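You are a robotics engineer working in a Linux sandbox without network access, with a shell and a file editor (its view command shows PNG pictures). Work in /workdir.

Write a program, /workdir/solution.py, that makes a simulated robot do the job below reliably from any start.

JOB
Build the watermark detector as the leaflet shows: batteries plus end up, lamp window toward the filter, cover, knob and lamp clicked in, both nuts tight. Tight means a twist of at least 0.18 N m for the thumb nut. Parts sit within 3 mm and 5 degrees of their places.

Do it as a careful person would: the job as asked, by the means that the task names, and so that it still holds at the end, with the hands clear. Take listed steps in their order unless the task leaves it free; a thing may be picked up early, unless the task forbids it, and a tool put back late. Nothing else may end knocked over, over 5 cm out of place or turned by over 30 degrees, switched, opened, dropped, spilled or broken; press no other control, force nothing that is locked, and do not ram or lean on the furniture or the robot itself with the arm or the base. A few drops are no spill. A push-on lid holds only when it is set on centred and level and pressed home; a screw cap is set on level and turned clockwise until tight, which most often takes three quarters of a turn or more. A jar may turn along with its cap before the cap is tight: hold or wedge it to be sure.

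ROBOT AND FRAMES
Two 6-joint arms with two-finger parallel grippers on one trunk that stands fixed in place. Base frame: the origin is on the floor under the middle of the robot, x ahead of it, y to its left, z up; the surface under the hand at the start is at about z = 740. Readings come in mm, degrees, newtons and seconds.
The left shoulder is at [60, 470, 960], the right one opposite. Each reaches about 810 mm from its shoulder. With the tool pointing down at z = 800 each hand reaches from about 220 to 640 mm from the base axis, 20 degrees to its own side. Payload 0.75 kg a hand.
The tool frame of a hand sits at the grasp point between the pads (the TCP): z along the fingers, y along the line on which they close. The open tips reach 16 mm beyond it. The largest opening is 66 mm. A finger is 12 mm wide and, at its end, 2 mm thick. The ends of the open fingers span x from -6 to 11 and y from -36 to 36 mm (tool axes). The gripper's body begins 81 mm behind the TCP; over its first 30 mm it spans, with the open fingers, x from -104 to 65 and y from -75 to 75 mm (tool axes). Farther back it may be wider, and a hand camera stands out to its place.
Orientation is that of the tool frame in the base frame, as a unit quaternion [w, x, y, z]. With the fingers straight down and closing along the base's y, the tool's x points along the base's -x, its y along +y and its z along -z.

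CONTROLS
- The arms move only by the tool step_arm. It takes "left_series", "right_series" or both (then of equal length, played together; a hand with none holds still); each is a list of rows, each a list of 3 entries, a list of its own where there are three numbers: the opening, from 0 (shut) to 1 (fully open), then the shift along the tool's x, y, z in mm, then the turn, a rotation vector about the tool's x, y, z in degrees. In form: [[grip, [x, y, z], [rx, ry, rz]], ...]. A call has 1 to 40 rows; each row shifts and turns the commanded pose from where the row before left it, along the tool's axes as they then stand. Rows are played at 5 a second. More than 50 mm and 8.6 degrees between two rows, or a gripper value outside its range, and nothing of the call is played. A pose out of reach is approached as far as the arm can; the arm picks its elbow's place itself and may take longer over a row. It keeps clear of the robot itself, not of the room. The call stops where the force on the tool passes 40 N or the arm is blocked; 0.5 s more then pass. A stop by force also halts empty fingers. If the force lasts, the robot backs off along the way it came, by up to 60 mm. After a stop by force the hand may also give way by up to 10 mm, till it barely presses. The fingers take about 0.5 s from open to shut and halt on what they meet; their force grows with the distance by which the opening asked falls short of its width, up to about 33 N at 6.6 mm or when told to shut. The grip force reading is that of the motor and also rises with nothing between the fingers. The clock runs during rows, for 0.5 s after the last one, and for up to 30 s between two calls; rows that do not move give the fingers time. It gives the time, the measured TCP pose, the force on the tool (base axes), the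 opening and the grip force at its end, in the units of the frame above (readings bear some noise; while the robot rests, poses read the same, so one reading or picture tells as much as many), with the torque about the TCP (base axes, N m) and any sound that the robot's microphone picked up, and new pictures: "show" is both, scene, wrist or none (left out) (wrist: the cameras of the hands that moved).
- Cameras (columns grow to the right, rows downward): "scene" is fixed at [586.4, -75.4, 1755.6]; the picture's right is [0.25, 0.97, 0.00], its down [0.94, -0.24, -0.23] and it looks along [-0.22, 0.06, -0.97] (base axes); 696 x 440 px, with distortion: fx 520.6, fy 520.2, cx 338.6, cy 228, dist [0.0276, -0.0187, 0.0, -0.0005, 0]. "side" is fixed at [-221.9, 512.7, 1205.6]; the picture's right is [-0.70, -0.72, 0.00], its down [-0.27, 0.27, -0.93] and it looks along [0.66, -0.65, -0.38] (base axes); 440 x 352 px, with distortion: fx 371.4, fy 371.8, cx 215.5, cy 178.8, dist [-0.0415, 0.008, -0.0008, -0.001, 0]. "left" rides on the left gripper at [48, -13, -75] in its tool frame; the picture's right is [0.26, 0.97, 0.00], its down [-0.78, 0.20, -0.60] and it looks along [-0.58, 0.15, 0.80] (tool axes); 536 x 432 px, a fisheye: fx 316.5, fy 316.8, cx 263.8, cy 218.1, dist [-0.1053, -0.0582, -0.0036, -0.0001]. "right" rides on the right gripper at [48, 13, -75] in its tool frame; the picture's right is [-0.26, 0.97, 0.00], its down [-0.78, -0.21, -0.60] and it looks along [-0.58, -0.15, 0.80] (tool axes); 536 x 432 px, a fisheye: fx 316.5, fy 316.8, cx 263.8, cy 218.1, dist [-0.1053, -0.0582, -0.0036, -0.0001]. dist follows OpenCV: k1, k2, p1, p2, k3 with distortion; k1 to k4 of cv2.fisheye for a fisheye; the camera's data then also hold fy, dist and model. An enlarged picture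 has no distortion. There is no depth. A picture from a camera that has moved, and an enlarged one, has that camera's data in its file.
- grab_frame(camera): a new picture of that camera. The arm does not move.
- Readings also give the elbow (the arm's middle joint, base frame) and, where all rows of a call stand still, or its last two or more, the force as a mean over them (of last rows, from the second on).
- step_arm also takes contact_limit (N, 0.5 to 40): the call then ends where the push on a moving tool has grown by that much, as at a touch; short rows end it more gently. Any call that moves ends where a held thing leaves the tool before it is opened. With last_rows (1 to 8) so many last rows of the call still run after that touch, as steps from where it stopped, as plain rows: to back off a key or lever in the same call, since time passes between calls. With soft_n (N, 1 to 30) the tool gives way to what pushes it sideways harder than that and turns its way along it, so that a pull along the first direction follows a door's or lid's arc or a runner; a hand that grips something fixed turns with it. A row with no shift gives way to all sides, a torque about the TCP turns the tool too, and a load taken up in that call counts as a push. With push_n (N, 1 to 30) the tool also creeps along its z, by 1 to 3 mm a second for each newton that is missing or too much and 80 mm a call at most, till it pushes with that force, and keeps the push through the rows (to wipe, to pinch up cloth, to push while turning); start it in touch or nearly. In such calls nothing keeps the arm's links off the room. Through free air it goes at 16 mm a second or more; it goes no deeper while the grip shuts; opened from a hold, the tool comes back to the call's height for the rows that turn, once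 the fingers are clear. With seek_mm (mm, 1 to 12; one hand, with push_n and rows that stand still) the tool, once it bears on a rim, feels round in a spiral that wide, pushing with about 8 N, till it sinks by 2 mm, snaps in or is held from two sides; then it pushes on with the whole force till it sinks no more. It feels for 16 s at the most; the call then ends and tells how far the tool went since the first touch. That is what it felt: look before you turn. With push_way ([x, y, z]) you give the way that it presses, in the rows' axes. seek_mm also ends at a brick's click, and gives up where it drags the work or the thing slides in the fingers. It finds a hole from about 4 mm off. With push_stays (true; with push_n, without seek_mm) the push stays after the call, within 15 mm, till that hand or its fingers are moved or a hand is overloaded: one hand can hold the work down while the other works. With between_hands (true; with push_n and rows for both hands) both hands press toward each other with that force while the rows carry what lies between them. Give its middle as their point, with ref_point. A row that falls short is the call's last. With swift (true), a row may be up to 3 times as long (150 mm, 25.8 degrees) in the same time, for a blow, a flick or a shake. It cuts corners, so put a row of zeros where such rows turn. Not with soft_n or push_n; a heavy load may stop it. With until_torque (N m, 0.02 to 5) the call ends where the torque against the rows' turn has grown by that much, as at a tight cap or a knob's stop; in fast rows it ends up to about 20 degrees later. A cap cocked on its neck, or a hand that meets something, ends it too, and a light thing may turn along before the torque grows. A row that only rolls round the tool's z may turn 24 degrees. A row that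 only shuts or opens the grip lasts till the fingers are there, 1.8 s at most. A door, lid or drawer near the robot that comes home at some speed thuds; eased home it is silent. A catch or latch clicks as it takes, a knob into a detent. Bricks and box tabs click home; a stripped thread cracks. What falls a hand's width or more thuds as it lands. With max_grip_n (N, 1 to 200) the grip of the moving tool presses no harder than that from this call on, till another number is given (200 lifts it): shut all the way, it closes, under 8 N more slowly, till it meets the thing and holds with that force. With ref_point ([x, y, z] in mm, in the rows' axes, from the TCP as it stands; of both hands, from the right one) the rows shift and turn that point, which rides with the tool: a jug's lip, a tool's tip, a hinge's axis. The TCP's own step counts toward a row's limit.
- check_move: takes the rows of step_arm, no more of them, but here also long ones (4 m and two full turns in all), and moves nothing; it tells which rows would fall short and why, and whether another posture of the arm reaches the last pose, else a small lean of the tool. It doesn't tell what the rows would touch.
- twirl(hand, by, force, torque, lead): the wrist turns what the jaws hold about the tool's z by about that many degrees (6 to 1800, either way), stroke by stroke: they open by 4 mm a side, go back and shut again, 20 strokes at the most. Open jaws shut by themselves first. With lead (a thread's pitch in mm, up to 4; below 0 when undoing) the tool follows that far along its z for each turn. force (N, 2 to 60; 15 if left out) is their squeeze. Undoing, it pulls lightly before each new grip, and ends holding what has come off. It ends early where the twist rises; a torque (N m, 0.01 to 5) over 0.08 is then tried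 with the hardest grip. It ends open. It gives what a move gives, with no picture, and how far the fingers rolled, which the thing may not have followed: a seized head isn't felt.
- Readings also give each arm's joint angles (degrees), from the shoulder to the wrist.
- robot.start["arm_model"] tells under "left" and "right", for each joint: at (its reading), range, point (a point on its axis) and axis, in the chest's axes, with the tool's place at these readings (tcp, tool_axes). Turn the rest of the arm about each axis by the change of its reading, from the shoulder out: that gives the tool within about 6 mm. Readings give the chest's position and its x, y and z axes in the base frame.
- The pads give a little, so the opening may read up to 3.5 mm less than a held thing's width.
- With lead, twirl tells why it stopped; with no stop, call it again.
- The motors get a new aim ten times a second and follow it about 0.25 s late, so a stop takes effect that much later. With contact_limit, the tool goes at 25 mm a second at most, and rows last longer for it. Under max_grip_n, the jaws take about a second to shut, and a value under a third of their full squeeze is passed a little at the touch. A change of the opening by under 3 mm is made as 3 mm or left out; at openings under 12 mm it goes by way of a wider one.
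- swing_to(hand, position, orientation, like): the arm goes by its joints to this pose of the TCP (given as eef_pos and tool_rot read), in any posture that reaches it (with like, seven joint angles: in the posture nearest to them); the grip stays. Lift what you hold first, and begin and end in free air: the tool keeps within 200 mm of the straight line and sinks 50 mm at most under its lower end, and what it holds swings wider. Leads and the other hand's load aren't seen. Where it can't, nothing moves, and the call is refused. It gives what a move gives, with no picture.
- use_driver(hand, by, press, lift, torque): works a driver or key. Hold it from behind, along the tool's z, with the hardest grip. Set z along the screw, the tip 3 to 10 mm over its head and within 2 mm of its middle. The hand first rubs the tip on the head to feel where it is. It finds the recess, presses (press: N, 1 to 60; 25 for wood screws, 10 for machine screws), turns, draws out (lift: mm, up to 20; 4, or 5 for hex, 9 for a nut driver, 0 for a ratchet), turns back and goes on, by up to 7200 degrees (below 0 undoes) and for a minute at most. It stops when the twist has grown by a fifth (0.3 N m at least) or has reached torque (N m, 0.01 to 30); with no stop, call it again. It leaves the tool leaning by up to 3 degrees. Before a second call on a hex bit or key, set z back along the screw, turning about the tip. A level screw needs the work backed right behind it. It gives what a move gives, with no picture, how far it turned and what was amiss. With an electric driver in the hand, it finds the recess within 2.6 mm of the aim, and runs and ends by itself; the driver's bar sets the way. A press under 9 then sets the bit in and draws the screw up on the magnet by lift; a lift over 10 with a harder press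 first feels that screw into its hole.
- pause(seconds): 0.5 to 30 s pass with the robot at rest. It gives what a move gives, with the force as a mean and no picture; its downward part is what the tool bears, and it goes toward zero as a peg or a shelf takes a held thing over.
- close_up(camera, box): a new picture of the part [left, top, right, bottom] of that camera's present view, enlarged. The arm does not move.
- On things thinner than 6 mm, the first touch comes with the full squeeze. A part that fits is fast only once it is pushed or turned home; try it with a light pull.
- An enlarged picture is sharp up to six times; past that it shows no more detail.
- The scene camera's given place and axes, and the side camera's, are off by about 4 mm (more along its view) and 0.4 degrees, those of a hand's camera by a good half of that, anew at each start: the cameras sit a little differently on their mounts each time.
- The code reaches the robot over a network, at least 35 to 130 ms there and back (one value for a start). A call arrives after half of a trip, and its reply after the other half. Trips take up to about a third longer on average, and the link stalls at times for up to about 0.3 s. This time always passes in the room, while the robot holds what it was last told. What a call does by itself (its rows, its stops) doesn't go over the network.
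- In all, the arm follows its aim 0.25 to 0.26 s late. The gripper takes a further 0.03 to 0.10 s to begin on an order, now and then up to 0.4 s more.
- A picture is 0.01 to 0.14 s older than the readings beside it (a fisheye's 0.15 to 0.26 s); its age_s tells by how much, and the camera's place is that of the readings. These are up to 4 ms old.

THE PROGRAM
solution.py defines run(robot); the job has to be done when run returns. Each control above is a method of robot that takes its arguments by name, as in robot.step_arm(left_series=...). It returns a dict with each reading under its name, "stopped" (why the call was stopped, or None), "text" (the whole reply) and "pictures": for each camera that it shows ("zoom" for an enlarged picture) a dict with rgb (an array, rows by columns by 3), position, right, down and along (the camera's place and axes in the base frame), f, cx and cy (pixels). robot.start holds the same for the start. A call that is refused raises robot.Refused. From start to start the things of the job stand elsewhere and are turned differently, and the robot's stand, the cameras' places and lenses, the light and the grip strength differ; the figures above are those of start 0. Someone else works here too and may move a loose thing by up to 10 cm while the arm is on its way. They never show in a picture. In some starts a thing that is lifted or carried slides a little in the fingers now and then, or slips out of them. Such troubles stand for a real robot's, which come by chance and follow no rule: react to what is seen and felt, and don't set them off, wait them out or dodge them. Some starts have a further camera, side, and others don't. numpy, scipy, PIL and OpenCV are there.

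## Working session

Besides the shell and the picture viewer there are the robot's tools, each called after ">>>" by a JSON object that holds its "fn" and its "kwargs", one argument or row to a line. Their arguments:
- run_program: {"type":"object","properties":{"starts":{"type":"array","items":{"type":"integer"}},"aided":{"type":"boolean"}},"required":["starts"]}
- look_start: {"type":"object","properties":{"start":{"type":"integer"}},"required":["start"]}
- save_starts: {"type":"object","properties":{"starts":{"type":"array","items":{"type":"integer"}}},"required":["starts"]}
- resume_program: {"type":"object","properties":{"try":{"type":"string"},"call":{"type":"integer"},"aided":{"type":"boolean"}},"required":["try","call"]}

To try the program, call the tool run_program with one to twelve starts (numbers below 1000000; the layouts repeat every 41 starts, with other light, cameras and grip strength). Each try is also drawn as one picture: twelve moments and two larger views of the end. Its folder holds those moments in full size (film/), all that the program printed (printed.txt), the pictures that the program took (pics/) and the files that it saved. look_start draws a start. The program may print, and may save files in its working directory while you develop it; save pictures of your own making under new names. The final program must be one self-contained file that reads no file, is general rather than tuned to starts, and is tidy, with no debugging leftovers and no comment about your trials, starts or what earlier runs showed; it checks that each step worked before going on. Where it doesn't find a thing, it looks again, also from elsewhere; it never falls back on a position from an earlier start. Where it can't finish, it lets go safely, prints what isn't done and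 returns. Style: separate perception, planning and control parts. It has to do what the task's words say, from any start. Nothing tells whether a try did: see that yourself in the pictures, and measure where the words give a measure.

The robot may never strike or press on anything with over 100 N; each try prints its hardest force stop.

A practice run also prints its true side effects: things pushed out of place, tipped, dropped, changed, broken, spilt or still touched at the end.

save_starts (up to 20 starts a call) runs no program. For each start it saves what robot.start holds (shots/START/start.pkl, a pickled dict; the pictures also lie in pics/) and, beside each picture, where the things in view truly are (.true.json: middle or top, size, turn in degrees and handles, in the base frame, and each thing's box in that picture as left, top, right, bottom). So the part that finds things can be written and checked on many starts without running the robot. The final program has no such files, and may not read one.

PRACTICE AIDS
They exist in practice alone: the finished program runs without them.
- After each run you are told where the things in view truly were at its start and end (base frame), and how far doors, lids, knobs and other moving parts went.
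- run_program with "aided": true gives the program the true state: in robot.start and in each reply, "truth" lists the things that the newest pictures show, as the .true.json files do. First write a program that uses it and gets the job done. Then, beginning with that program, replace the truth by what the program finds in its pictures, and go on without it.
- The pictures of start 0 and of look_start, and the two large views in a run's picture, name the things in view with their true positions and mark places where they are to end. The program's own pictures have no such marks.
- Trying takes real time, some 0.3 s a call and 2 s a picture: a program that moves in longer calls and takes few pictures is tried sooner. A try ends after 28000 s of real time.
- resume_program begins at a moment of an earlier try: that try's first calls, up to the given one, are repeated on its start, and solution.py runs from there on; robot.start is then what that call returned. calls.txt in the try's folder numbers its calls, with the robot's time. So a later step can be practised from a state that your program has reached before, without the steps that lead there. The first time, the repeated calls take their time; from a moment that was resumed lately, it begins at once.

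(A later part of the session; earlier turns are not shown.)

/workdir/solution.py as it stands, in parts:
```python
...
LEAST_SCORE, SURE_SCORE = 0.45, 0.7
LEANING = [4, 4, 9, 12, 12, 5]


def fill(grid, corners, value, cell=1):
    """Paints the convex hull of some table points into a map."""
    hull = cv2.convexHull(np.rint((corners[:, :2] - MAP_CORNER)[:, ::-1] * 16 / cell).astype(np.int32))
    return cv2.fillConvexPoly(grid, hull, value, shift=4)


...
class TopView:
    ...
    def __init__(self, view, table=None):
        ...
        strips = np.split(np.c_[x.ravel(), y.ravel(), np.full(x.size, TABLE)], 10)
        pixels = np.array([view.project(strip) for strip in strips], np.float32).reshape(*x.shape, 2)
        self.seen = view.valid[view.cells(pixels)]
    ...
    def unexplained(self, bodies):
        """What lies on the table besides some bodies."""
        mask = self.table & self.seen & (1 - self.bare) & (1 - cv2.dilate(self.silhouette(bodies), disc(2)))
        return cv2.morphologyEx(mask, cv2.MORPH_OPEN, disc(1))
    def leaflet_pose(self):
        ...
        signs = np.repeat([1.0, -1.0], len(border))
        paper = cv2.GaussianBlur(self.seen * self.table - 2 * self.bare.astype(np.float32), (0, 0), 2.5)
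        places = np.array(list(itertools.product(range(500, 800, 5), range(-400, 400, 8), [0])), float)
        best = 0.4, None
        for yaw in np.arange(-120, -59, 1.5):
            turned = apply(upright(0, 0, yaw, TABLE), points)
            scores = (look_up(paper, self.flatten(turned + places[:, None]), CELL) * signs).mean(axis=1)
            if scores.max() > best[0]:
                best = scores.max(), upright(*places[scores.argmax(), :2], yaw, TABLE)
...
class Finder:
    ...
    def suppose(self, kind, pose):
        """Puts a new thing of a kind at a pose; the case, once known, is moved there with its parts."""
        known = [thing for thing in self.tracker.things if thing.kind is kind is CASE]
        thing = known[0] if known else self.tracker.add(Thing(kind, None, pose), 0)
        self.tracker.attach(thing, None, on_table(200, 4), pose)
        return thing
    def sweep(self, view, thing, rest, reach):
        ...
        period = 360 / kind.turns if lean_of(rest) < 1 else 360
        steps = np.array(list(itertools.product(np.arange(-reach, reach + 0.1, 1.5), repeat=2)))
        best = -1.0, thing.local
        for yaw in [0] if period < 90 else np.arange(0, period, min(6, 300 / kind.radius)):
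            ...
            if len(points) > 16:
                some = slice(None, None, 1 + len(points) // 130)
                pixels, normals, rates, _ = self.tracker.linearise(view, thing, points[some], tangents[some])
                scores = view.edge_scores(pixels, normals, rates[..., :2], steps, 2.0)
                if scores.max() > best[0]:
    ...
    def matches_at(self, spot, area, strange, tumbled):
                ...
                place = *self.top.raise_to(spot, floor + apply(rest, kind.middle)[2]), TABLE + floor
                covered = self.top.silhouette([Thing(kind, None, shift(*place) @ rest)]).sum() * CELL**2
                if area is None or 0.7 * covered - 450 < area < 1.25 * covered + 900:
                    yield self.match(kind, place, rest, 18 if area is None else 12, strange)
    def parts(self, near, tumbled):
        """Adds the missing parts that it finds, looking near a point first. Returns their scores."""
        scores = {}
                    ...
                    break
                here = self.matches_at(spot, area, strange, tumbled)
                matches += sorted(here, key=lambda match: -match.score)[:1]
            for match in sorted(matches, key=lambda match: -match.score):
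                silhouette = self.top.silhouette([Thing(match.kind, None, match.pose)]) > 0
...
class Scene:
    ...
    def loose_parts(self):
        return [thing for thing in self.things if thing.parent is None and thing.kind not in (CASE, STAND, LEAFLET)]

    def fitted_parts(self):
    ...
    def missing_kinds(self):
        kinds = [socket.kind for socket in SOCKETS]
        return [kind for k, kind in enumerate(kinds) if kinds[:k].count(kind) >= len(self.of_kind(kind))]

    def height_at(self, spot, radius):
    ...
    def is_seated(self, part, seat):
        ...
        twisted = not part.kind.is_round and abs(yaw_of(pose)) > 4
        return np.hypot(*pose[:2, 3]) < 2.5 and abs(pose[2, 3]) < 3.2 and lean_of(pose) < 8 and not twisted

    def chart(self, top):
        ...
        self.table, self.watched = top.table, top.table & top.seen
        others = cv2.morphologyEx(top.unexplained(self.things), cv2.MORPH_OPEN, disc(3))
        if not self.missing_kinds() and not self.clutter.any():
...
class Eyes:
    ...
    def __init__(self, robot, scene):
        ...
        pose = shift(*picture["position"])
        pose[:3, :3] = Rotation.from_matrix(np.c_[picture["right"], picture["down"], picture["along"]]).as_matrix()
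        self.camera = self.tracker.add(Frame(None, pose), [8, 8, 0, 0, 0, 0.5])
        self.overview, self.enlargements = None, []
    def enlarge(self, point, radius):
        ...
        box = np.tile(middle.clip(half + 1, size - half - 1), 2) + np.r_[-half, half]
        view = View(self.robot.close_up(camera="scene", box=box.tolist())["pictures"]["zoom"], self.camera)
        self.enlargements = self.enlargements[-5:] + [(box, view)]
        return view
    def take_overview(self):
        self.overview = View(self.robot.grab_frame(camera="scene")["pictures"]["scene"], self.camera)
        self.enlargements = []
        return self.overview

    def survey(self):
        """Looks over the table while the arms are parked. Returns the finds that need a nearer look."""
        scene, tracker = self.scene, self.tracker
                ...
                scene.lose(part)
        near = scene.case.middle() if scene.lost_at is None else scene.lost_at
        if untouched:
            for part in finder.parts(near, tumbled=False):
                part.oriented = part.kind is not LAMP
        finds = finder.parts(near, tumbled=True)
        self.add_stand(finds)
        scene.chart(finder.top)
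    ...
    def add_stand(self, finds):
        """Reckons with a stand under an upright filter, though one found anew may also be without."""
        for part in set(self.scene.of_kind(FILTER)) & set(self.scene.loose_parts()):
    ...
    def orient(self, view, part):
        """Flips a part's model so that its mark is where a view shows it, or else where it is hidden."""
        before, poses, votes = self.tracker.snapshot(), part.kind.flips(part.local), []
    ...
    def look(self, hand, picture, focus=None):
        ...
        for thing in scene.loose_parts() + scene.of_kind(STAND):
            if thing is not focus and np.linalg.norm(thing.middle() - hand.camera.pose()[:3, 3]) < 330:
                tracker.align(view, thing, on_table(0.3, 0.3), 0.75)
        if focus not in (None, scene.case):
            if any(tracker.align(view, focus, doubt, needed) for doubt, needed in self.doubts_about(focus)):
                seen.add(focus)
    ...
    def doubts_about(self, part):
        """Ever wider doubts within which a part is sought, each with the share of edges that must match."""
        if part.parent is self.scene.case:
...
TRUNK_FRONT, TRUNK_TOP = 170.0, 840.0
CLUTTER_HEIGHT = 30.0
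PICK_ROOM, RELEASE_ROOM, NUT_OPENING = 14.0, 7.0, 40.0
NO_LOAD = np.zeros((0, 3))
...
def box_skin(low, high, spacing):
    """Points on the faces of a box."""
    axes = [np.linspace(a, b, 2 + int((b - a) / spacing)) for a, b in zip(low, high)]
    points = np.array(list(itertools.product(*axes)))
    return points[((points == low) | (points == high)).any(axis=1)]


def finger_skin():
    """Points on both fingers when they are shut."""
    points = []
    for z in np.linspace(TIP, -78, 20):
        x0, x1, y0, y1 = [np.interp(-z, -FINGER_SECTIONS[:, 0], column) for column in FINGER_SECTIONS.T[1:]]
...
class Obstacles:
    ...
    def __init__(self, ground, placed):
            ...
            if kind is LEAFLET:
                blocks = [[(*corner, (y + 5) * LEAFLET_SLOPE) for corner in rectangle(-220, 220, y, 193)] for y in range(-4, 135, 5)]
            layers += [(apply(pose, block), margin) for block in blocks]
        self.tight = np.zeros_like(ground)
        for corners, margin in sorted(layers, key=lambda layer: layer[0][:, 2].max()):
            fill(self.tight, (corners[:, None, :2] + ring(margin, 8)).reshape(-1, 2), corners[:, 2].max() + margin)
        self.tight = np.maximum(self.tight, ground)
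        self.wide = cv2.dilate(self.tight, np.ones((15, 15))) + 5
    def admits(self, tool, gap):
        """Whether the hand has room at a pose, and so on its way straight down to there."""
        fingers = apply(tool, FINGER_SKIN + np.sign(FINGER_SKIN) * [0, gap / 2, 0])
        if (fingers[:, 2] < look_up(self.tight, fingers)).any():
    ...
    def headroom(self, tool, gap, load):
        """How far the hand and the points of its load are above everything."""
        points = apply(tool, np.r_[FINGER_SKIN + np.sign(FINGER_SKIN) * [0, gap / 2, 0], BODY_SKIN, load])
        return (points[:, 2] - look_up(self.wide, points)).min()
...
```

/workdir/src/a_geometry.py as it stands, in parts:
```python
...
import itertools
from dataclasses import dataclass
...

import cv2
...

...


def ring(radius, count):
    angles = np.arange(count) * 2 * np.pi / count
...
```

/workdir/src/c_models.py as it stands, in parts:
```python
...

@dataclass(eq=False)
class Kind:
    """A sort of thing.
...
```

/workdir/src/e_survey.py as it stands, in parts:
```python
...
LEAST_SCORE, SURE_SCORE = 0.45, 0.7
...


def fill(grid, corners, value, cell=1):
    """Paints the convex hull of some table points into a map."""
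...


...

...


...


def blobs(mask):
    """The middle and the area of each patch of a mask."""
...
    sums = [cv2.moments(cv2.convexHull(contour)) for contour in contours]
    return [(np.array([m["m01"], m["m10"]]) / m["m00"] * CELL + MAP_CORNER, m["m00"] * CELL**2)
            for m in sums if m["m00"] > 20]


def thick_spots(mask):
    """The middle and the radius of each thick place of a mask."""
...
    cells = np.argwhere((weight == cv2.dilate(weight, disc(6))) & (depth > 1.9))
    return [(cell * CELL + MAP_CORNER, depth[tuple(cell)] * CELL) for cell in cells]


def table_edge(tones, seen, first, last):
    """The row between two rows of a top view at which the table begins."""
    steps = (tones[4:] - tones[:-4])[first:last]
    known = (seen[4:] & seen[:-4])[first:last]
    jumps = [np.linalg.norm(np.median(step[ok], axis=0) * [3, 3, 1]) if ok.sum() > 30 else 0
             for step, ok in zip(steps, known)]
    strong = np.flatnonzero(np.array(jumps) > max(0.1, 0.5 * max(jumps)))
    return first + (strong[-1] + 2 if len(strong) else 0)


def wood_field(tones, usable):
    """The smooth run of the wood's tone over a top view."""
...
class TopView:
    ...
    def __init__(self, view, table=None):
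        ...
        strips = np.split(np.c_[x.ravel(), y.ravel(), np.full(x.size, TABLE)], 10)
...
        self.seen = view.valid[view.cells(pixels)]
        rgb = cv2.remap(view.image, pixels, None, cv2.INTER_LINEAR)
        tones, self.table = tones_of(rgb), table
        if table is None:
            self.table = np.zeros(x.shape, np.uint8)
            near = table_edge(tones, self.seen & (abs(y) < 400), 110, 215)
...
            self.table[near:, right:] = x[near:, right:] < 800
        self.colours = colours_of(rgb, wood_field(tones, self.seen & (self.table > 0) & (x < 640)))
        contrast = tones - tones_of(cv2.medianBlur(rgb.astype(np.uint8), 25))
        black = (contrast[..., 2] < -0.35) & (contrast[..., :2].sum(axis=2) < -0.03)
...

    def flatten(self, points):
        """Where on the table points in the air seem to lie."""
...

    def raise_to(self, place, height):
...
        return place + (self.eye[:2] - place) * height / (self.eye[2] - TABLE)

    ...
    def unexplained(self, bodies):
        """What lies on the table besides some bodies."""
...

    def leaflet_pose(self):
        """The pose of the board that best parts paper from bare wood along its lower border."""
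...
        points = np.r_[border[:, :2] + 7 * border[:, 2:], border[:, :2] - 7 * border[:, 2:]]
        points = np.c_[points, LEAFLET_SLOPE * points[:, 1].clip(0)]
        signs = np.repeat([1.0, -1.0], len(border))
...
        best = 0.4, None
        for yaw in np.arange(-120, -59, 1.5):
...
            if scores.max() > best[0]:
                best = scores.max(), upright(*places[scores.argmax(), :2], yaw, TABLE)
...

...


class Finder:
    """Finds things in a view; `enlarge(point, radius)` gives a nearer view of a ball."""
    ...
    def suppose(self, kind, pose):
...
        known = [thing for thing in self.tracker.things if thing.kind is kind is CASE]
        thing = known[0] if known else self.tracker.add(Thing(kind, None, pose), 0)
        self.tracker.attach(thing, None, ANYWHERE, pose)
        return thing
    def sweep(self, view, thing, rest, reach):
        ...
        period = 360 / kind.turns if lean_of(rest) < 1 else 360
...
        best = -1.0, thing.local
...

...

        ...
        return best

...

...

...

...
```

```bash
cd /workdir; cat > /tmp/p5.py <<'E'
exec(open('/workdir/dev/files.py').read())
sub(Ev,'''    hull = cv2.convexHull(np.rint((corners[:, :2] - MAP_CORNER)[:, ::-1] * 16 / cell).astype(np.int32))
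    return cv2.fillConvexPoly(grid, hull, value, shift=4)
''','''    sixteenths = np.rint((corners[:, :2] - MAP_CORNER)[:, ::-1] * 16 / cell).astype(np.int32)
    return cv2.fillConvexPoly(grid, cv2.convexHull(sixteenths), value, shift=4)
''')
between(Ev,'''def blobs(mask):''','''def wood_field''','''def closed(mask, radius):
    return cv2.morphologyEx(mask, cv2.MORPH_CLOSE, disc(radius))


def opened(mask, radius):
    return cv2.morphologyEx(mask, cv2.MORPH_OPEN, disc(radius))


def blobs(mask):
    """The middle and the area of each patch of a mask."""
    contours, _ = cv2.findContours(closed(mask, 2), cv2.RETR_EXTERNAL, cv2.CHAIN_APPROX_NONE)
    sums = [cv2.moments(cv2.convexHull(contour)) for contour in contours]
    return [(np.array([m["m01"], m["m10"]]) / m["m00"] * CELL + MAP_CORNER, m["m00"] * CELL**2)
            for m in sums if m["m00"] > 20]


def thick_spots(mask):
    """The middle and the radius of each thick place of a mask."""
    depth = cv2.distanceTransform(closed(mask, 9), cv2.DIST_L2, 5)
    crowd = cv2.GaussianBlur(mask.astype(np.float32), (0, 0), 14)
    weight = cv2.GaussianBlur(depth, (0, 0), 2) + 6 * crowd
    cells = np.argwhere((weight == cv2.dilate(weight, disc(6))) & (depth > 1.9))
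    return [(cell * CELL + MAP_CORNER, depth[tuple(cell)] * CELL) for cell in cells]


def table_edge(tones, seen, first, last):
    """The row between two rows of a top view at which the table begins."""
    steps = (tones[4:] - tones[:-4])[first:last]
    known = (seen[4:] & seen[:-4])[first:last]
    jumps = [np.linalg.norm(np.median(step[ok], axis=0) * [3, 3, 1]) if ok.sum() > 30 else 0
             for step, ok in zip(steps, known)]
    strong = np.flatnonzero(np.array(jumps) > max(0.1, 0.5 * max(jumps)))
    return first + (strong[-1] + 2 if len(strong) else 0)


''')
between(Ev,'''        pixels = np.array([view.project(strip)''','''    def raise_to''','''        pixels = np.float32([view.project(strip) for strip in strips]).reshape(*x.shape, 2)
        self.seen = view.valid[view.cells(pixels)]
        rgb = cv2.remap(view.image, pixels, None, cv2.INTER_LINEAR)
        tones, self.table = tones_of(rgb), table
        if table is None:
            self.table = np.zeros(x.shape, np.uint8)
            near = table_edge(tones, self.seen & (abs(y) < 400), 110, 215)
            beyond = self.seen & (x > x[near, 0]) & (x < 700)
            right = table_edge(tones.transpose(1, 0, 2), beyond.T, 0, 200)
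            self.table[near:, right:] = x[near:, right:] < 800
        self.colours = colours_of(rgb, wood_field(tones, self.seen & (self.table > 0) & (x < 640)))
        contrast = tones - tones_of(cv2.medianBlur(rgb.astype(np.uint8), 25))
        black = (contrast[..., 2] < -0.35) & (contrast[..., :2].sum(axis=2) < -0.03)
        self.bare = opened(self.table & self.colours["wood"] & self.seen & ~black, 1)

    def flatten(self, points):
        """Where on the table points in the air seem to lie."""
        depths = np.maximum(self.eye[2] - points[..., 2:], 20)
        return self.eye + (points - self.eye) * (self.eye[2] - TABLE) / depths

''')
sub(Ev,'''    def raise_to(self, place, height):
''','''    def raise_to(self, place, height):
        """Where a point at a height above the table is, if it seems to lie at a place on it."""
''')
between(Ev,'''        mask = self.table & self.seen & (1 - self.bare)''','''        points = np.r_[border''','''        explained = self.bare | cv2.dilate(self.silhouette(bodies), disc(2))
        return opened(self.table & self.seen & (1 - explained), 1)

    def leaflet_pose(self):
        """The pose of the board that best parts paper from bare wood along its lower border."""
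        foot = [(x, 0, 0, 1) for x in np.linspace(-200, 200, 13)]
        sides = [(210 * side, y, -side, 0) for side in (-1, 1) for y in (8, 20, 32, 44)]
        border = np.array(foot + sides, float)
''')
sub(Ev,'''        paper = cv2.GaussianBlur(self.seen * self.table - 2 * self.bare.astype(np.float32), (0, 0), 2.5)
        places = np.array(list(itertools.product(range(500, 800, 5), range(-400, 400, 8), [0])), float)
''','''        paper = cv2.GaussianBlur(self.seen * self.table - 2 * np.float32(self.bare), (0, 0), 2.5)
        places = lattice(range(500, 800, 5), range(-400, 400, 8), [0])
''')
sub(Ev,'''            turned = apply(upright(0, 0, yaw, TABLE), points)
            scores = (look_up(paper, self.flatten(turned + places[:, None]), CELL) * signs).mean(axis=1)
''','''            spots = self.flatten(apply(upright(0, 0, yaw, TABLE), points) + places[:, None])
            scores = (look_up(paper, spots, CELL) * signs).mean(axis=1)
''')
sub(Ev,'''"""Puts a new thing of a kind at a pose; the case, once known, is moved there with its parts."""''','''"""Puts a new thing at a pose; the case, once known, is moved there with its parts."""''')
sub(Ev,'''        steps = np.array(list(itertools.product(np.arange(-reach, reach + 0.1, 1.5), repeat=2)))
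''','''        span = np.arange(-reach, reach + 0.1, 1.5)
        steps = lattice(span, span)
''')
sub(Ev,'''                some = slice(None, None, 1 + len(points) // 130)
                pixels, normals, rates, _ = self.tracker.linearise(view, thing, points[some], tangents[some])
''','''                stride = 1 + len(points) // 130
                edges = points[::stride], tangents[::stride]
                pixels, normals, rates, _ = self.tracker.linearise(view, thing, *edges)
''')
between(Ev,'''    def match(self, kind, place''','''    def adopt(''','''    def settle(self, view, thing, pose, leaning):
        """The match that a thing comes to from a pose. Upright and flat ones are the likeliest."""
        self.tracker.attach(thing, None, LEANING if leaning else ANYWHERE, pose)
        score = self.score(view, thing, needed=0.4, search=leaning)
        score *= 0.88 * self.scene.props_up(thing) if leaning else 1
        score *= 1 if pose[2, 2] > 0.9 else 0.93
        return Match(score, thing.kind, thing.local, view, leaning)

    def match(self, kind, place, rest, reach, strange=None):
        """Fits a kind of thing near a place. Strange cells round its outline count against it."""
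        tracker, pose = self.tracker, shift(*place) @ rest
        view = self.enlarge(apply(pose, kind.middle), kind.radius + reach + 15)
        before = tracker.snapshot()
        thing = self.suppose(kind, pose)
        self.sweep(view, thing, rest, reach)
        swept, origin, matches = tracker.snapshot(), thing.local @ inverse(rest), []
        silhouette = self.top.silhouette([thing])
        for yaw in (0, 180) if kind.turns == 1 or lean_of(rest) > 1 else (0,):
            for leaning in (False, True) if view.fisheye else (False,):
                tracker.restore(swept)
                matches.append(self.settle(view, thing, origin @ turn(z=yaw) @ rest, leaning))
        tracker.restore(before)
        best = best_of(matches)
        if strange is not None:
            border = cv2.dilate(silhouette, disc(4)) > cv2.dilate(silhouette, disc(2))
            best.score *= 1 - strange[border].sum() / (1 + border.sum())
        return best

''')
sub(Ev,'''LEANING = [4, 4, 9, 12, 12, 5]
''','''ANYWHERE, LEANING = on_table(200, 4), [4, 4, 9, 12, 12, 5]
''')
sub(Ev,'''attach(thing, None, on_table(200, 4), pose)''','''attach(thing, None, ANYWHERE, pose)''')
sub(Ev,'''class Finder:''','''def best_of(matches):
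    return max(matches, key=lambda match: match.score, default=None)


class Finder:''')
between(Ev,'''        matches = [self.match(CASE,''','''        for kind in dict.fromkeys''','''        spots = [spot for spot, radius in thick_spots(opened(blue, 4)) if radius > 48]
        places = [(*self.top.raise_to(spot, DECK / 2), TABLE) for spot in spots]
        matches = [self.match(CASE, place, np.eye(4), 27, blue) for place in places]
        return best_of(match for match in matches if match.score > 0.4)

    def matches_at(self, spot, area, strange, tumbled):
        """The matches at a spot for the missing parts that would cover about an area, if given."""
''')
sub(Ev,'''                covered = self.top.silhouette([Thing(kind, None, shift(*place) @ rest)]).sum() * CELL**2
''','''                silhouette = self.top.silhouette([Thing(kind, None, shift(*place) @ rest)])
                covered = silhouette.sum() * CELL**2
''')
sub(Ev,'''"""Adds the missing parts that it finds, looking near a point first. Returns their scores."""''','''"""Adds the missing parts that it finds, near a point first. Returns them with scores."""''')
sub(Ev,'''                here = self.matches_at(spot, area, strange, tumbled)
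                matches += sorted(here, key=lambda match: -match.score)[:1]
''','''                if best := best_of(self.matches_at(spot, area, strange, tumbled)):
                    matches.append(best)
''')
between(Ev,'''    def rummage(''','''class Scene:''','''    def rummage(self, kind, near):
        """Tries a missing part all round a point, also on top of things, and adds it if it fits."""
        matches = []
        for spot in near[:2] + lattice((0, -32, 32), (0, -32, 32)):
            floors = {self.scene.height_at(spot, radius) for radius in (0, 0.6 * kind.radius)}
            for floor, rest in itertools.product(floors, kind.distinct_rests()):
                match = self.match(kind, (*spot, floor), rest, 18)
                match.score *= self.scene.has_room(kind, match.pose)
                match.score *= 1 if floor == TABLE else 0.87
                matches.append(match)
            if best_of(matches).score > 0.8:
                break
        if best_of(matches).score > 0.6:
            self.adopt(best_of(matches))


''')
sub(Ev,'''        return [thing for thing in self.things if thing.parent is None and thing.kind not in (CASE, STAND, LEAFLET)]
''','''        return [thing for thing in self.things
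                if thing.parent is None and thing.kind not in (CASE, STAND, LEAFLET)]
''')
sub(Ev,'''        return [kind for k, kind in enumerate(kinds) if kinds[:k].count(kind) >= len(self.of_kind(kind))]
''','''        return [kind for k, kind in enumerate(kinds)
                if kinds[:k].count(kind) >= len(self.of_kind(kind))]

    def search_centre(self):
        return self.case.middle() if self.lost_at is None else self.lost_at
''')
sub(Ev,'''        near = scene.case.middle() if scene.lost_at is None else scene.lost_at
        if untouched:
            for part in finder.parts(near, tumbled=False):
                part.oriented = part.kind is not LAMP
        finds = finder.parts(near, tumbled=True)
''','''        if untouched:
            for part in finder.parts(scene.search_centre(), tumbled=False):
                part.oriented = part.kind is not LAMP
        finds = finder.parts(scene.search_centre(), tumbled=True)
''')
sub(Ev,'''        return np.hypot(*pose[:2, 3]) < 2.5 and abs(pose[2, 3]) < 3.2 and lean_of(pose) < 8 and not twisted
''','''        near = np.hypot(*pose[:2, 3]) < 2.5 and abs(pose[2, 3]) < 3.2
        return near and lean_of(pose) < 8 and not twisted
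''')
sub(Ev,'''cv2.morphologyEx(top.unexplained(self.things), cv2.MORPH_OPEN, disc(3))''','''opened(top.unexplained(self.things), 3)''')
sub(Ev,'''        pose[:3, :3] = Rotation.from_matrix(np.c_[picture["right"], picture["down"], picture["along"]]).as_matrix()
''','''        axes = np.c_[picture["right"], picture["down"], picture["along"]]
        pose[:3, :3] = Rotation.from_matrix(axes).as_matrix()
''')
sub(Ev,'''        view = View(self.robot.close_up(camera="scene", box=box.tolist())["pictures"]["zoom"], self.camera)
''','''        reply = self.robot.close_up(camera="scene", box=box.tolist())
        view = View(reply["pictures"]["zoom"], self.camera)
''')
sub(Ev,'''        self.overview = View(self.robot.grab_frame(camera="scene")["pictures"]["scene"], self.camera)
        self.enlargements = []
''','''        reply = self.robot.grab_frame(camera="scene")
        self.overview, self.enlargements = View(reply["pictures"]["scene"], self.camera), []
''')
sub(Ev,'''"""Looks over the table while the arms are parked. Returns the finds that need a nearer look."""''','''"""Looks over the table from above. Returns the finds that need a nearer look."""''')
sub(Ev,'''"""Reckons with a stand under an upright filter, though one found anew may also be without."""''','''"""Reckons with a stand under an upright filter, though a new find may be without it."""''')
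sub(Ev,'''"""Flips a part's model so that its mark is where a view shows it, or else where it is hidden."""''','''"""Flips a part's model so that its mark is where a view shows it, or else is hidden."""''')
sub(Ev,'''            if thing is not focus and np.linalg.norm(thing.middle() - hand.camera.pose()[:3, 3]) < 330:
''','''            distance = np.linalg.norm(thing.middle() - hand.camera.pose()[:3, 3])
            if thing is not focus and distance < 330:
''')
sub(Ev,'''any(tracker.align(view, focus, doubt, needed) for doubt, needed in self.doubts_about(focus))''','''any(tracker.align(view, focus, *terms) for terms in self.doubts_about(focus))''')
sub(Ev,'''"""Ever wider doubts within which a part is sought, each with the share of edges that must match."""''','''"""The doubts within which a part is sought in turn, each with the share of edges needed."""''')
# ---------------- planning
between(F,'''PARKED = ''','''TRUNK_FRONT''','''PARKED = {"left": shift(75, 220, 985) @ turn(z=-86) @ turn(y=180),
          "right": shift(75, -220, 985) @ turn(z=86) @ turn(y=180)}
''')
sub(F,'''    axes = [np.linspace(a, b, 2 + int((b - a) / spacing)) for a, b in zip(low, high)]
    points = np.array(list(itertools.product(*axes)))
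    return points[((points == low) | (points == high)).any(axis=1)]
''','''    points = lattice(*[np.linspace(a, b, 2 + int((b - a) / spacing)) for a, b in zip(low, high)])
    return points[((points == low) | (points == high)).any(axis=1)]


@functools.cache
def skin_of(kind):
    width, depth, height = kind.size
    return box_skin((-width / 2, -depth / 2, 0), (width / 2, depth / 2, height), 10)
''')
between(F,'''    points = []
    for z in np.linspace(TIP''','''def opening_for''','''    points, (depths, *columns) = [], FINGER_SECTIONS.T
    for z in np.linspace(TIP, -78, 20):
        spans = [np.interp(-z, -depths, column) for column in columns]
        corners = np.array([(x, y + 0.01, z) for x, y in rectangle(*spans)])
        for start, end in zip(corners, np.roll(corners, 1, axis=0)):
            count = 1 + int(np.linalg.norm(end - start) / 6)
            points += list(np.linspace(start, end, count, endpoint=False))
    return np.r_[points, np.array(points) * [1, -1, 1]]


FINGER_SKIN = finger_skin()
BODY_SKIN = np.r_[box_skin((-36, -75, -120), (36, 75, -81), 14),
                  box_skin((-112, -27, -150), (-36, 27, -92), 14),
                  box_skin((34, -28, -100), (65, 28, -66), 14),
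                  box_skin((-36, -36, -235), (36, 36, -120), 25)]


def fingers_at(gap):
    return FINGER_SKIN + np.sign(FINGER_SKIN) * [0, gap / 2, 0]


''')
sub(F,'''                blocks = [[(*corner, (y + 5) * LEAFLET_SLOPE) for corner in rectangle(-220, 220, y, 193)] for y in range(-4, 135, 5)]
''','''                blocks = [np.c_[rectangle(-220, 220, y, 193), np.full(4, (y + 5) * LEAFLET_SLOPE)]
                          for y in range(-4, 135, 5)]
''')
sub(F,'''            fill(self.tight, (corners[:, None, :2] + ring(margin, 8)).reshape(-1, 2), corners[:, 2].max() + margin)
''','''            grown = (corners[:, None, :2] + ring(margin, 8)).reshape(-1, 2)
            fill(self.tight, grown, corners[:, 2].max() + margin)
''')
sub(F,'''apply(tool, FINGER_SKIN + np.sign(FINGER_SKIN) * [0, gap / 2, 0])''','''apply(tool, fingers_at(gap))''')
sub(F,'''np.r_[FINGER_SKIN + np.sign(FINGER_SKIN) * [0, gap / 2, 0], BODY_SKIN, load]''','''np.r_[fingers_at(gap), BODY_SKIN, load]''')
between(F,'''@dataclass
class Route:''',None,'''class Pick(NamedTuple):
    """A grasp by the hand of one side."""
    cost: float
    side: str
    grasp: Grasp


@dataclass
class Route:
    """The next pick of a part. It leads to its socket if `direct`, else to a place on the table."""
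    part: Thing
    cost: float
    side: str
    grasp: Grasp
    direct: bool


def ranked(options):
    """Those of some picks or routes that are possible, the best first."""
    possible = [option for option in options if option and option.cost < np.inf]
    return sorted(possible, key=lambda option: option.cost)


@functools.cache
def grasps_of(kind, way=0, askew=False):
    """The ways to take a thing in one of its rests; askew ones meet it aslant, to reach farther."""
    rest = kind.rests()[way]
    length, depth, tall = abs(rest[:3, :3]) @ kind.size
    handles = [(0, 0, 0, depth), (0, 0, 90, length), *kind.handles * (way < 2)]
    if kind.is_round and way < 2:
        handles = [(0, 0, yaw, length) for yaw in range(0, 180, 15)]
    height, widest = kind.grip_height, FULL_GAP - 8
    tilts = (0, 10, -10, 20, -20, 30, -30, 40, -40, 50) + (35, -35, 45, -45, 55, 60) * askew
    if way:
        height, widest = max(2.5, tall / 2 - 7), FULL_GAP - 1
        tilts = (0, 20, -20, -36, -40, -44, -48, 40, 44, 48, 52)
    cants = (0, 9, -9, 16, -16) if askew and tall > 25 else (0,)
    skews = (0, 9, -9, 18, -18) if askew and not kind.is_round else (0,)
    pad = PAD * [0.3 if kind is NUT else 1, 1, 1]
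    grasps = []
    for handle, flip, tilt, cant, skew in itertools.product(handles, (0, 180), tilts, cants, skews):
        x, y, yaw, width = handle
        slant = abs(cant) + abs(skew)
        width += slant / 2
        if width < widest:
            tool = upright(x, y, yaw + flip + skew, 0) @ turn(x=cant) @ turn(y=180 - tilt)
            tool = tool @ shift(*-pad)
            tool[2, 3] += height - apply(tool, [(-0.8, 0, TIP), (9.2, 0, TIP)])[:, 2].min()
            cost = (tilt / 20) ** 2 + slant / 5 + np.hypot(x, y) / 15 + max(0, width - 48) / 6
            grasps.append(Grasp(inverse(rest) @ tool, width, cost))
    return grasps


def landing_way(kind, grasp):
    """The most nearly upright rest in which a part can be set down from a grasp."""
    def merit(rest):
        down = -(rest @ grasp.tool)[2, 2]
        return down + (down > 0.43) * (2 + kind.uprightness(rest))

    return int(np.argmax([merit(rest) for rest in kind.rests()]))


@functools.cache
def righting_picks(kind, way):
    """The picks of a tumbled part after which it can be set down more nearly upright."""
    uprightness = [kind.uprightness(rest) for rest in kind.rests()]
    grasps = [grasp for grasp in grasps_of(kind, way)
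              if uprightness[landing_way(kind, grasp)] > uprightness[way] + 0.5]
    return ranked(Pick(grasp.width / 30, side, grasp) for grasp in grasps for side in SIDES)


def strain(side, tool):
    """How awkward a pose is for an arm; infinite if it, or the air above it, is out of reach."""
    margin = min(joint_margin(side, tool), joint_margin(side, shift(z=45) @ tool))
    if margin < 3:
        return np.inf
    return (max(0, 14 - margin) / 8) ** 2 + (joint_angles(side, tool)[5] / 170) ** 4


def serving_cost(socket, point, parts):
    """The cost of having a socket at a point, for the better arm; parts are points, too."""
    costs = [np.inf]
    for side in SIDES:
        if reach_of(side, point) <= UPRIGHT_REACH:
            stretch = max(0, reach_of(side, point) - EASY_REACH) / 30
            far = np.mean(reach_of(side, np.array(parts or [point])) > UPRIGHT_REACH + 25)
            costs.append(stretch**2 + far * (2 if socket.kind is FILTER else 1))
    return min(costs)


class Planner:
    """Plans the moves of one thing, or of an empty hand, in the scene as it stands."""

    def __init__(self, scene, moved=None):
        self.scene = scene
        self.placed = [(thing.kind, thing.pose(), 1.0 if scene.case in thing.chain() else 4.0)
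                       for thing in scene.things if moved not in thing.chain()]
        self.obstacles = Obstacles(scene.ground, self.placed)

    def cost(self, side, tool, gap):
        """The strain of a tool pose; infinite if the hand has no room there."""
        cost = strain(side, tool)
        return cost if cost < np.inf and self.obstacles.admits(tool, gap) else np.inf

    def feasible(self, picks, pose):
        """Those of some picks that can be made on a thing at a pose, the best first."""
        costs = [self.cost(side, pose @ grasp.tool, opening_for(grasp.width, PICK_ROOM))
                 for _, side, grasp in picks]
        return ranked(pick._replace(cost=pick.cost + cost / 2) for pick, cost in zip(picks, costs))

    def picks(self, kind, pose):
        """All the ways to take a thing, the best first; askew ones only for want of good ones."""
        for askew in (False, True):
            grasps = grasps_of(kind, kind.way_of(pose), askew)
            picks = [Pick(grasp.cost, side, grasp) for grasp in grasps for side in SIDES]
            picks = self.feasible(picks, pose)
            if picks and picks[0].cost < 4:
                break
        return picks

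    def entry(self, side, grasp, socket, slack=0):
        """The cost of fitting a part held in a given way, and its seat in the case's frame."""
        steepest = np.radians({NUT: 3, FILTER: 34}.get(socket.kind, 24) + slack)
        if grasp.tool[2, 2] > -np.cos(steepest) or np.hypot(*apply(grasp.tool, PAD)[:2]) > 14:
            return np.inf, None
        case, gap = self.scene.case.pose(), opening_for(grasp.width, RELEASE_ROOM - slack)
        seats = socket.kind.twins(socket.at(socket.seat))
        costs = [self.cost(side, shift(z=slack) @ case @ seat @ grasp.tool, gap) for seat in seats]
        camera = apply(grasp.tool, CAMERA_MOUNT[side][:3])
        seen_end_on = socket.kind is BATTERY and np.hypot(*camera[:2]) < 28
        return min(costs) + 7 * seen_end_on, seats[np.argmin(costs)]

    def fitting_picks(self, socket):
        """The ways to hold a part in which it can be fitted, the best first."""
        costs, picks = {}, []
        for grasp, side in itertools.product(grasps_of(socket.kind), SIDES):
            key = side, tuple(grasp.tool[2].round(3)) if socket.kind.is_round else id(grasp)
            if key not in costs:
                costs[key] = 2 * grasp.cost + self.entry(side, grasp, socket)[0]
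            picks.append(Pick(costs[key], side, grasp))
        return ranked(picks)

    def free_places(self, kind, side, farthest, takers, shunned):
        """(cost, point) for the best places on the table for a part that is to be taken again."""
        bare = (self.scene.watched > 0) & (self.obstacles.tight[::CELL, ::CELL] <= TABLE)
        if shunned is not None:
            bare &= shunned == 0
        room = cv2.distanceTransform(bare.astype(np.uint8), cv2.DIST_L2, 5)[::6, ::6] * CELL
        spare = room - min(kind.radius, 45)
        places, spare = np.argwhere(spare > 8) * 6 * CELL + MAP_CORNER, spare[spare > 8]
        reach = reach_of(side, places)
        onward = np.min([reach_of(taker, places) for taker in takers], axis=0)
        costs = sum(excess.clip(0) / 30
                    for excess in (onward - 490, 340 - onward, reach - farthest + 70))
        costs += (40 - spare).clip(0) / 10
        costs += np.linalg.norm(places - self.scene.case.pose()[:2, 3], axis=1) / 300
        costs[(reach > farthest) | (onward > UPRIGHT_REACH + 50)] = np.inf
        return [(costs[k], places[k]) for k in np.argsort(costs)[:120]]

    def retake_cost(self, picks, pose):
        """How much dearer than the best of some picks is the best one that can be made at a pose."""
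        if not picks:
            return 0.0
        feasible = self.feasible(picks[:48], pose)
        return feasible[0].cost - picks[0].cost if feasible else np.inf

    def set_down(self, kind, side, grasp, fitting, shunned=None):
        """A pose on the table for a held part, from which it can be righted or fitted; else None."""
        way = landing_way(kind, grasp)
        if way == 1 and kind.plain:
            way, grasp = 0, Grasp(kind.rests()[1] @ grasp.tool, grasp.width)
        rest, retakes = kind.rests()[way], righting_picks(kind, way) or fitting
        takers, gap = {pick.side for pick in retakes} or {side}, opening_for(grasp.width, PICK_ROOM)
        farthest = UPRIGHT_REACH + 10 + HAND * np.sin(np.radians(lean_of(rest @ grasp.tool)))
        hover = shift(z=5 - min(0, apply(rest @ grasp.tool, FINGER_SKIN)[:, 2].min()))
        least, best = np.inf, None
        for place_cost, place in self.free_places(kind, side, farthest, takers, shunned):
            if place_cost + 1 >= least:
                break
            poses = [upright(*place, yaw, TABLE) @ rest for yaw in range(0, 360, 15)]
            costs = [place_cost + self.cost(side, hover @ pose @ grasp.tool, gap) for pose in poses]
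            for k in np.argsort(costs)[:1 if kind.is_round and way < 2 else 12]:
                if costs[k] < least:
                    cost = costs[k] + self.retake_cost(retakes, poses[k])
                    if cost < least:
                        least, best = cost, poses[k]
        return best

    def route(self, part, socket=None, shunned=None):
        """The best next pick of a part that is to go into a socket or out of an area; else None."""
        kind, pose = part.kind, part.pose()
        way, fitting = kind.way_of(pose), self.fitting_picks(socket) if socket else []
        picks = [] if way else self.feasible(fitting, pose)
        direct = Route(part, *picks[0], direct=True) if picks else None
        if direct and (direct.cost < fitting[0].cost + 4 or kind is FILTER):
            return direct
        tried = set()
        picks = self.feasible(righting_picks(kind, way), pose) + self.picks(kind, pose)
        for cost, side, grasp in picks:
            attitude = tuple((pose @ grasp.tool)[2].round(2))
            key = side, grasp.width, attitude, landing_way(kind, grasp)
            if key not in tried and len(tried) < 40:
                if self.set_down(kind, side, grasp, fitting, shunned) is not None:
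                    return Route(part, cost + 10, side, grasp, direct=False)
                tried.add(key)
        return direct

    def viewpoint(self, point, bearing, distances):
        """A side and a tool pose from which that camera sees a point along a bearing; else None."""
        least, best = np.inf, None
        options = itertools.product(SIDES, (0, 25, -25, 50, -50), (0, 18, -15), distances)
        for side, swerve, tilt, distance in options:
            tool = turn(z=bearing + 180 + swerve) @ turn(y=180 + tilt)
            tool[:3, 3] = point - apply(tool @ pose_of(CAMERA_MOUNT[side]), [0, 0, distance])
            cost = strain(side, tool) + (swerve / 40) ** 2 + (tilt / 20) ** 2 + distance / 100
            if cost < least and self.obstacles.headroom(tool, FULL_GAP, NO_LOAD) > 12:
                least, best = cost, (side, tool)
        return best

    def search_points(self):
        """Points of the table to look at for a missing part, the likeliest first."""
        grid = lattice((300, 430, 560), range(-420, 421, 140), [TABLE])
        grid = grid[look_up(self.scene.table, grid, CELL) > 0]
        grid = grid[np.argsort(np.linalg.norm(grid - self.scene.search_centre(), axis=1))]
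        return grid if self.scene.lost_at is None else grid[:8]

    def stroke(self, side, socket):
        """The cost for an arm to turn a nut, its tool's pose, and the rolls that it has room for."""
        q = joint_angles(side, self.scene.case.pose() @ nut_grip(socket))[:5]
        rolls, longest, free = range(-150, 151, 30), [], []
        for roll in rolls:
            has_room = self.cost(side, tool_pose(side, [*q, roll]), NUT_OPENING) < np.inf
            free = free + [roll] if has_room else []
            longest = max(longest, free, key=len)
        if len(longest) < 3:
            return np.inf, None, None
        cost = strain(side, tool_pose(side, [*q, 0])) + (len(rolls) - len(longest)) / 3
        return cost, tool_pose(side, [*q, longest[0]]), (longest[0], longest[-1])

    def swept_by(self, step):
        """The cells of the table over which the case passes on a step."""
        outline = centred(CASE.size[0] + 30, CASE.size[1] + 30)
        corners = apply(self.scene.case.pose(), np.c_[outline, np.zeros(4)])
        return fill(np.zeros_like(self.scene.table), np.r_[corners, corners + [*step, 0]], 1, CELL)

    def station(self, sockets):
        """The case's step to where the arms reach some sockets, and the parts in its way."""
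        scene, pose, loose = self.scene, self.scene.case.pose(), self.scene.loose_parts()
        fixed = [place for place in self.placed if place[0] in (LEAFLET, STAND)]
        barred = Obstacles(scene.ground, fixed).tight[::CELL, ::CELL] > TABLE
        barred = (barred | (scene.watched == 0)) & (self.swept_by((0, 0)) == 0)
        needs = [(socket, apply(pose, [socket.x, socket.y, 0]),
                  [part.middle() for part in loose if part.kind is socket.kind])
                 for socket in sockets]

        def cost_of(step):
            length = np.hypot(*step)
            return (length > 0) + length / 50 + 2 * (length > 42) + sum(
                serving_cost(socket, point + [*step, 0], parts) for socket, point, parts in needs)

        steps = itertools.product(range(-210, 61, 10), range(-210, 211, 10))
        least, best = np.inf, (None, [])
        for cost, step in sorted((cost_of(step), step) for step in steps):
            if cost >= least:
                break
            swept = self.swept_by(step) * any(step)
            in_way = [part for part in loose
                      if look_up(swept, apply(part.pose(), skin_of(part.kind)), CELL).any()]
            if cost + 1.5 * len(in_way) < least and not (barred & (swept > 0)).any():
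                least, best = cost + 1.5 * len(in_way), (np.array(step, float), in_way)
        return best

    def path(self, side, start, end, gap, load):
        """Tool poses that lead from one pose to another, over all between them; else None."""
        def headroom(pose):
            return self.obstacles.headroom(pose, gap, load)

        lifted = [shift(z=np.clip(CLEARANCE - headroom(pose), 0, 130)) @ pose
                  for pose in (start, end)]
        heights = range(780 if len(load) else 840, 1060, 15)
        for height, retreat in sorted(itertools.product(heights, (0, 50, 110)), key=sum):
            ends = []
            for pose in lifted:
                is_far = reach_of(side, pose[:3, 3]) > 450
                inward = unit(SHOULDER[side][:2] - pose[:2, 3]) * retreat * is_far
                ends.append(shift(*inward, max(0, height - pose[2, 3])) @ pose)
            if min(joint_margin(side, pose) for pose in ends) > 0:
                stops = [joint_angles(side, pose) for pose in (lifted[0], *ends, lifted[1])]
                if all(headroom(tool_pose(side, q)) > CLEARANCE - 4 for q in in_steps(stops, 2)):
                    return [lifted[0], *ends, lifted[1], end]
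        return None


''')
sub(F,'''CLUTTER_HEIGHT = 30.0
''','''CLUTTER_HEIGHT, CLEARANCE = 30.0, 16.0
''')
sub(F,'''def reach_of(side, points):''','''def nut_grip(socket):
    """The pose of the tool, in the case's frame, in which it turns a nut."""
    return socket.at(socket.seat + 5 + TIP) @ turn(y=180)


def reach_of(side, points):''')
sub(A,'''def ring(radius, count):''','''def in_steps(stops, stride):
    """Points on the straight lines through some stops, with no coordinate changing by over a stride."""
    return np.concatenate([np.linspace(a, b, 2 + int(abs(a - b).max() / stride))
                           for a, b in itertools.pairwise(stops)])


def ring(radius, count):''')
sub(A,'''"""Points on the straight lines through some stops, with no coordinate changing by over a stride."""''','''"""Points on the straight lines through some stops, a stride apart at the most."""''')
sub(A,'''from dataclasses import dataclass
''','''from dataclasses import dataclass
from typing import NamedTuple
''')
E
python3 /tmp/p5.py; awk 'length>100{print FILENAME":"FNR": "$0}' src/[a-f]*.py
```

```text
src/c_models.py:141:     """The body with its wells, shaft and slots, and a bracket and a stud at each end of the press."""
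src/e_survey.py:261:             spots = [(spot, None) for spot, _ in thick_spots(strange)] if crowded else blobs(strange)
src/f_planning.py:262:         """How much dearer than the best of some picks is the best one that can be made at a pose."""
src/f_planning.py:269:         """A pose on the table for a held part, from which it can be righted or fitted; else None."""
src/f_planning.py:329:         """The cost for an arm to turn a nut, its tool's pose, and the rolls that it has room for."""
```

```bash
cd /workdir && wc -l src/*.py && awk 'length>100{print FILENAME":"FNR": "$0}' src/[a-f]*.py && awk 'length>100' src/[g-i]*.py | wc -l
```

```text
   100 src/a_geometry.py
    59 src/b_kinematics.py
   325 src/c_models.py
   471 src/d_tracking.py
   506 src/e_survey.py
   394 src/f_planning.py
   212 src/g_control.py
   300 src/h_skills.py
   232 src/i_job.py
  2599 total
src/c_models.py:141:     """The body with its wells, shaft and slots, and a bracket and a stud at each end of the press."""
src/e_survey.py:261:             spots = [(spot, None) for spot, _ in thick_spots(strange)] if crowded else blobs(strange)
src/f_planning.py:262:         """How much dearer than the best of some picks is the best one that can be made at a pose."""
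src/f_planning.py:269:         """A pose on the table for a held part, from which it can be righted or fitted; else None."""
src/f_planning.py:329:         """The cost for an arm to turn a nut, its tool's pose, and the rolls that it has room for."""
49
```

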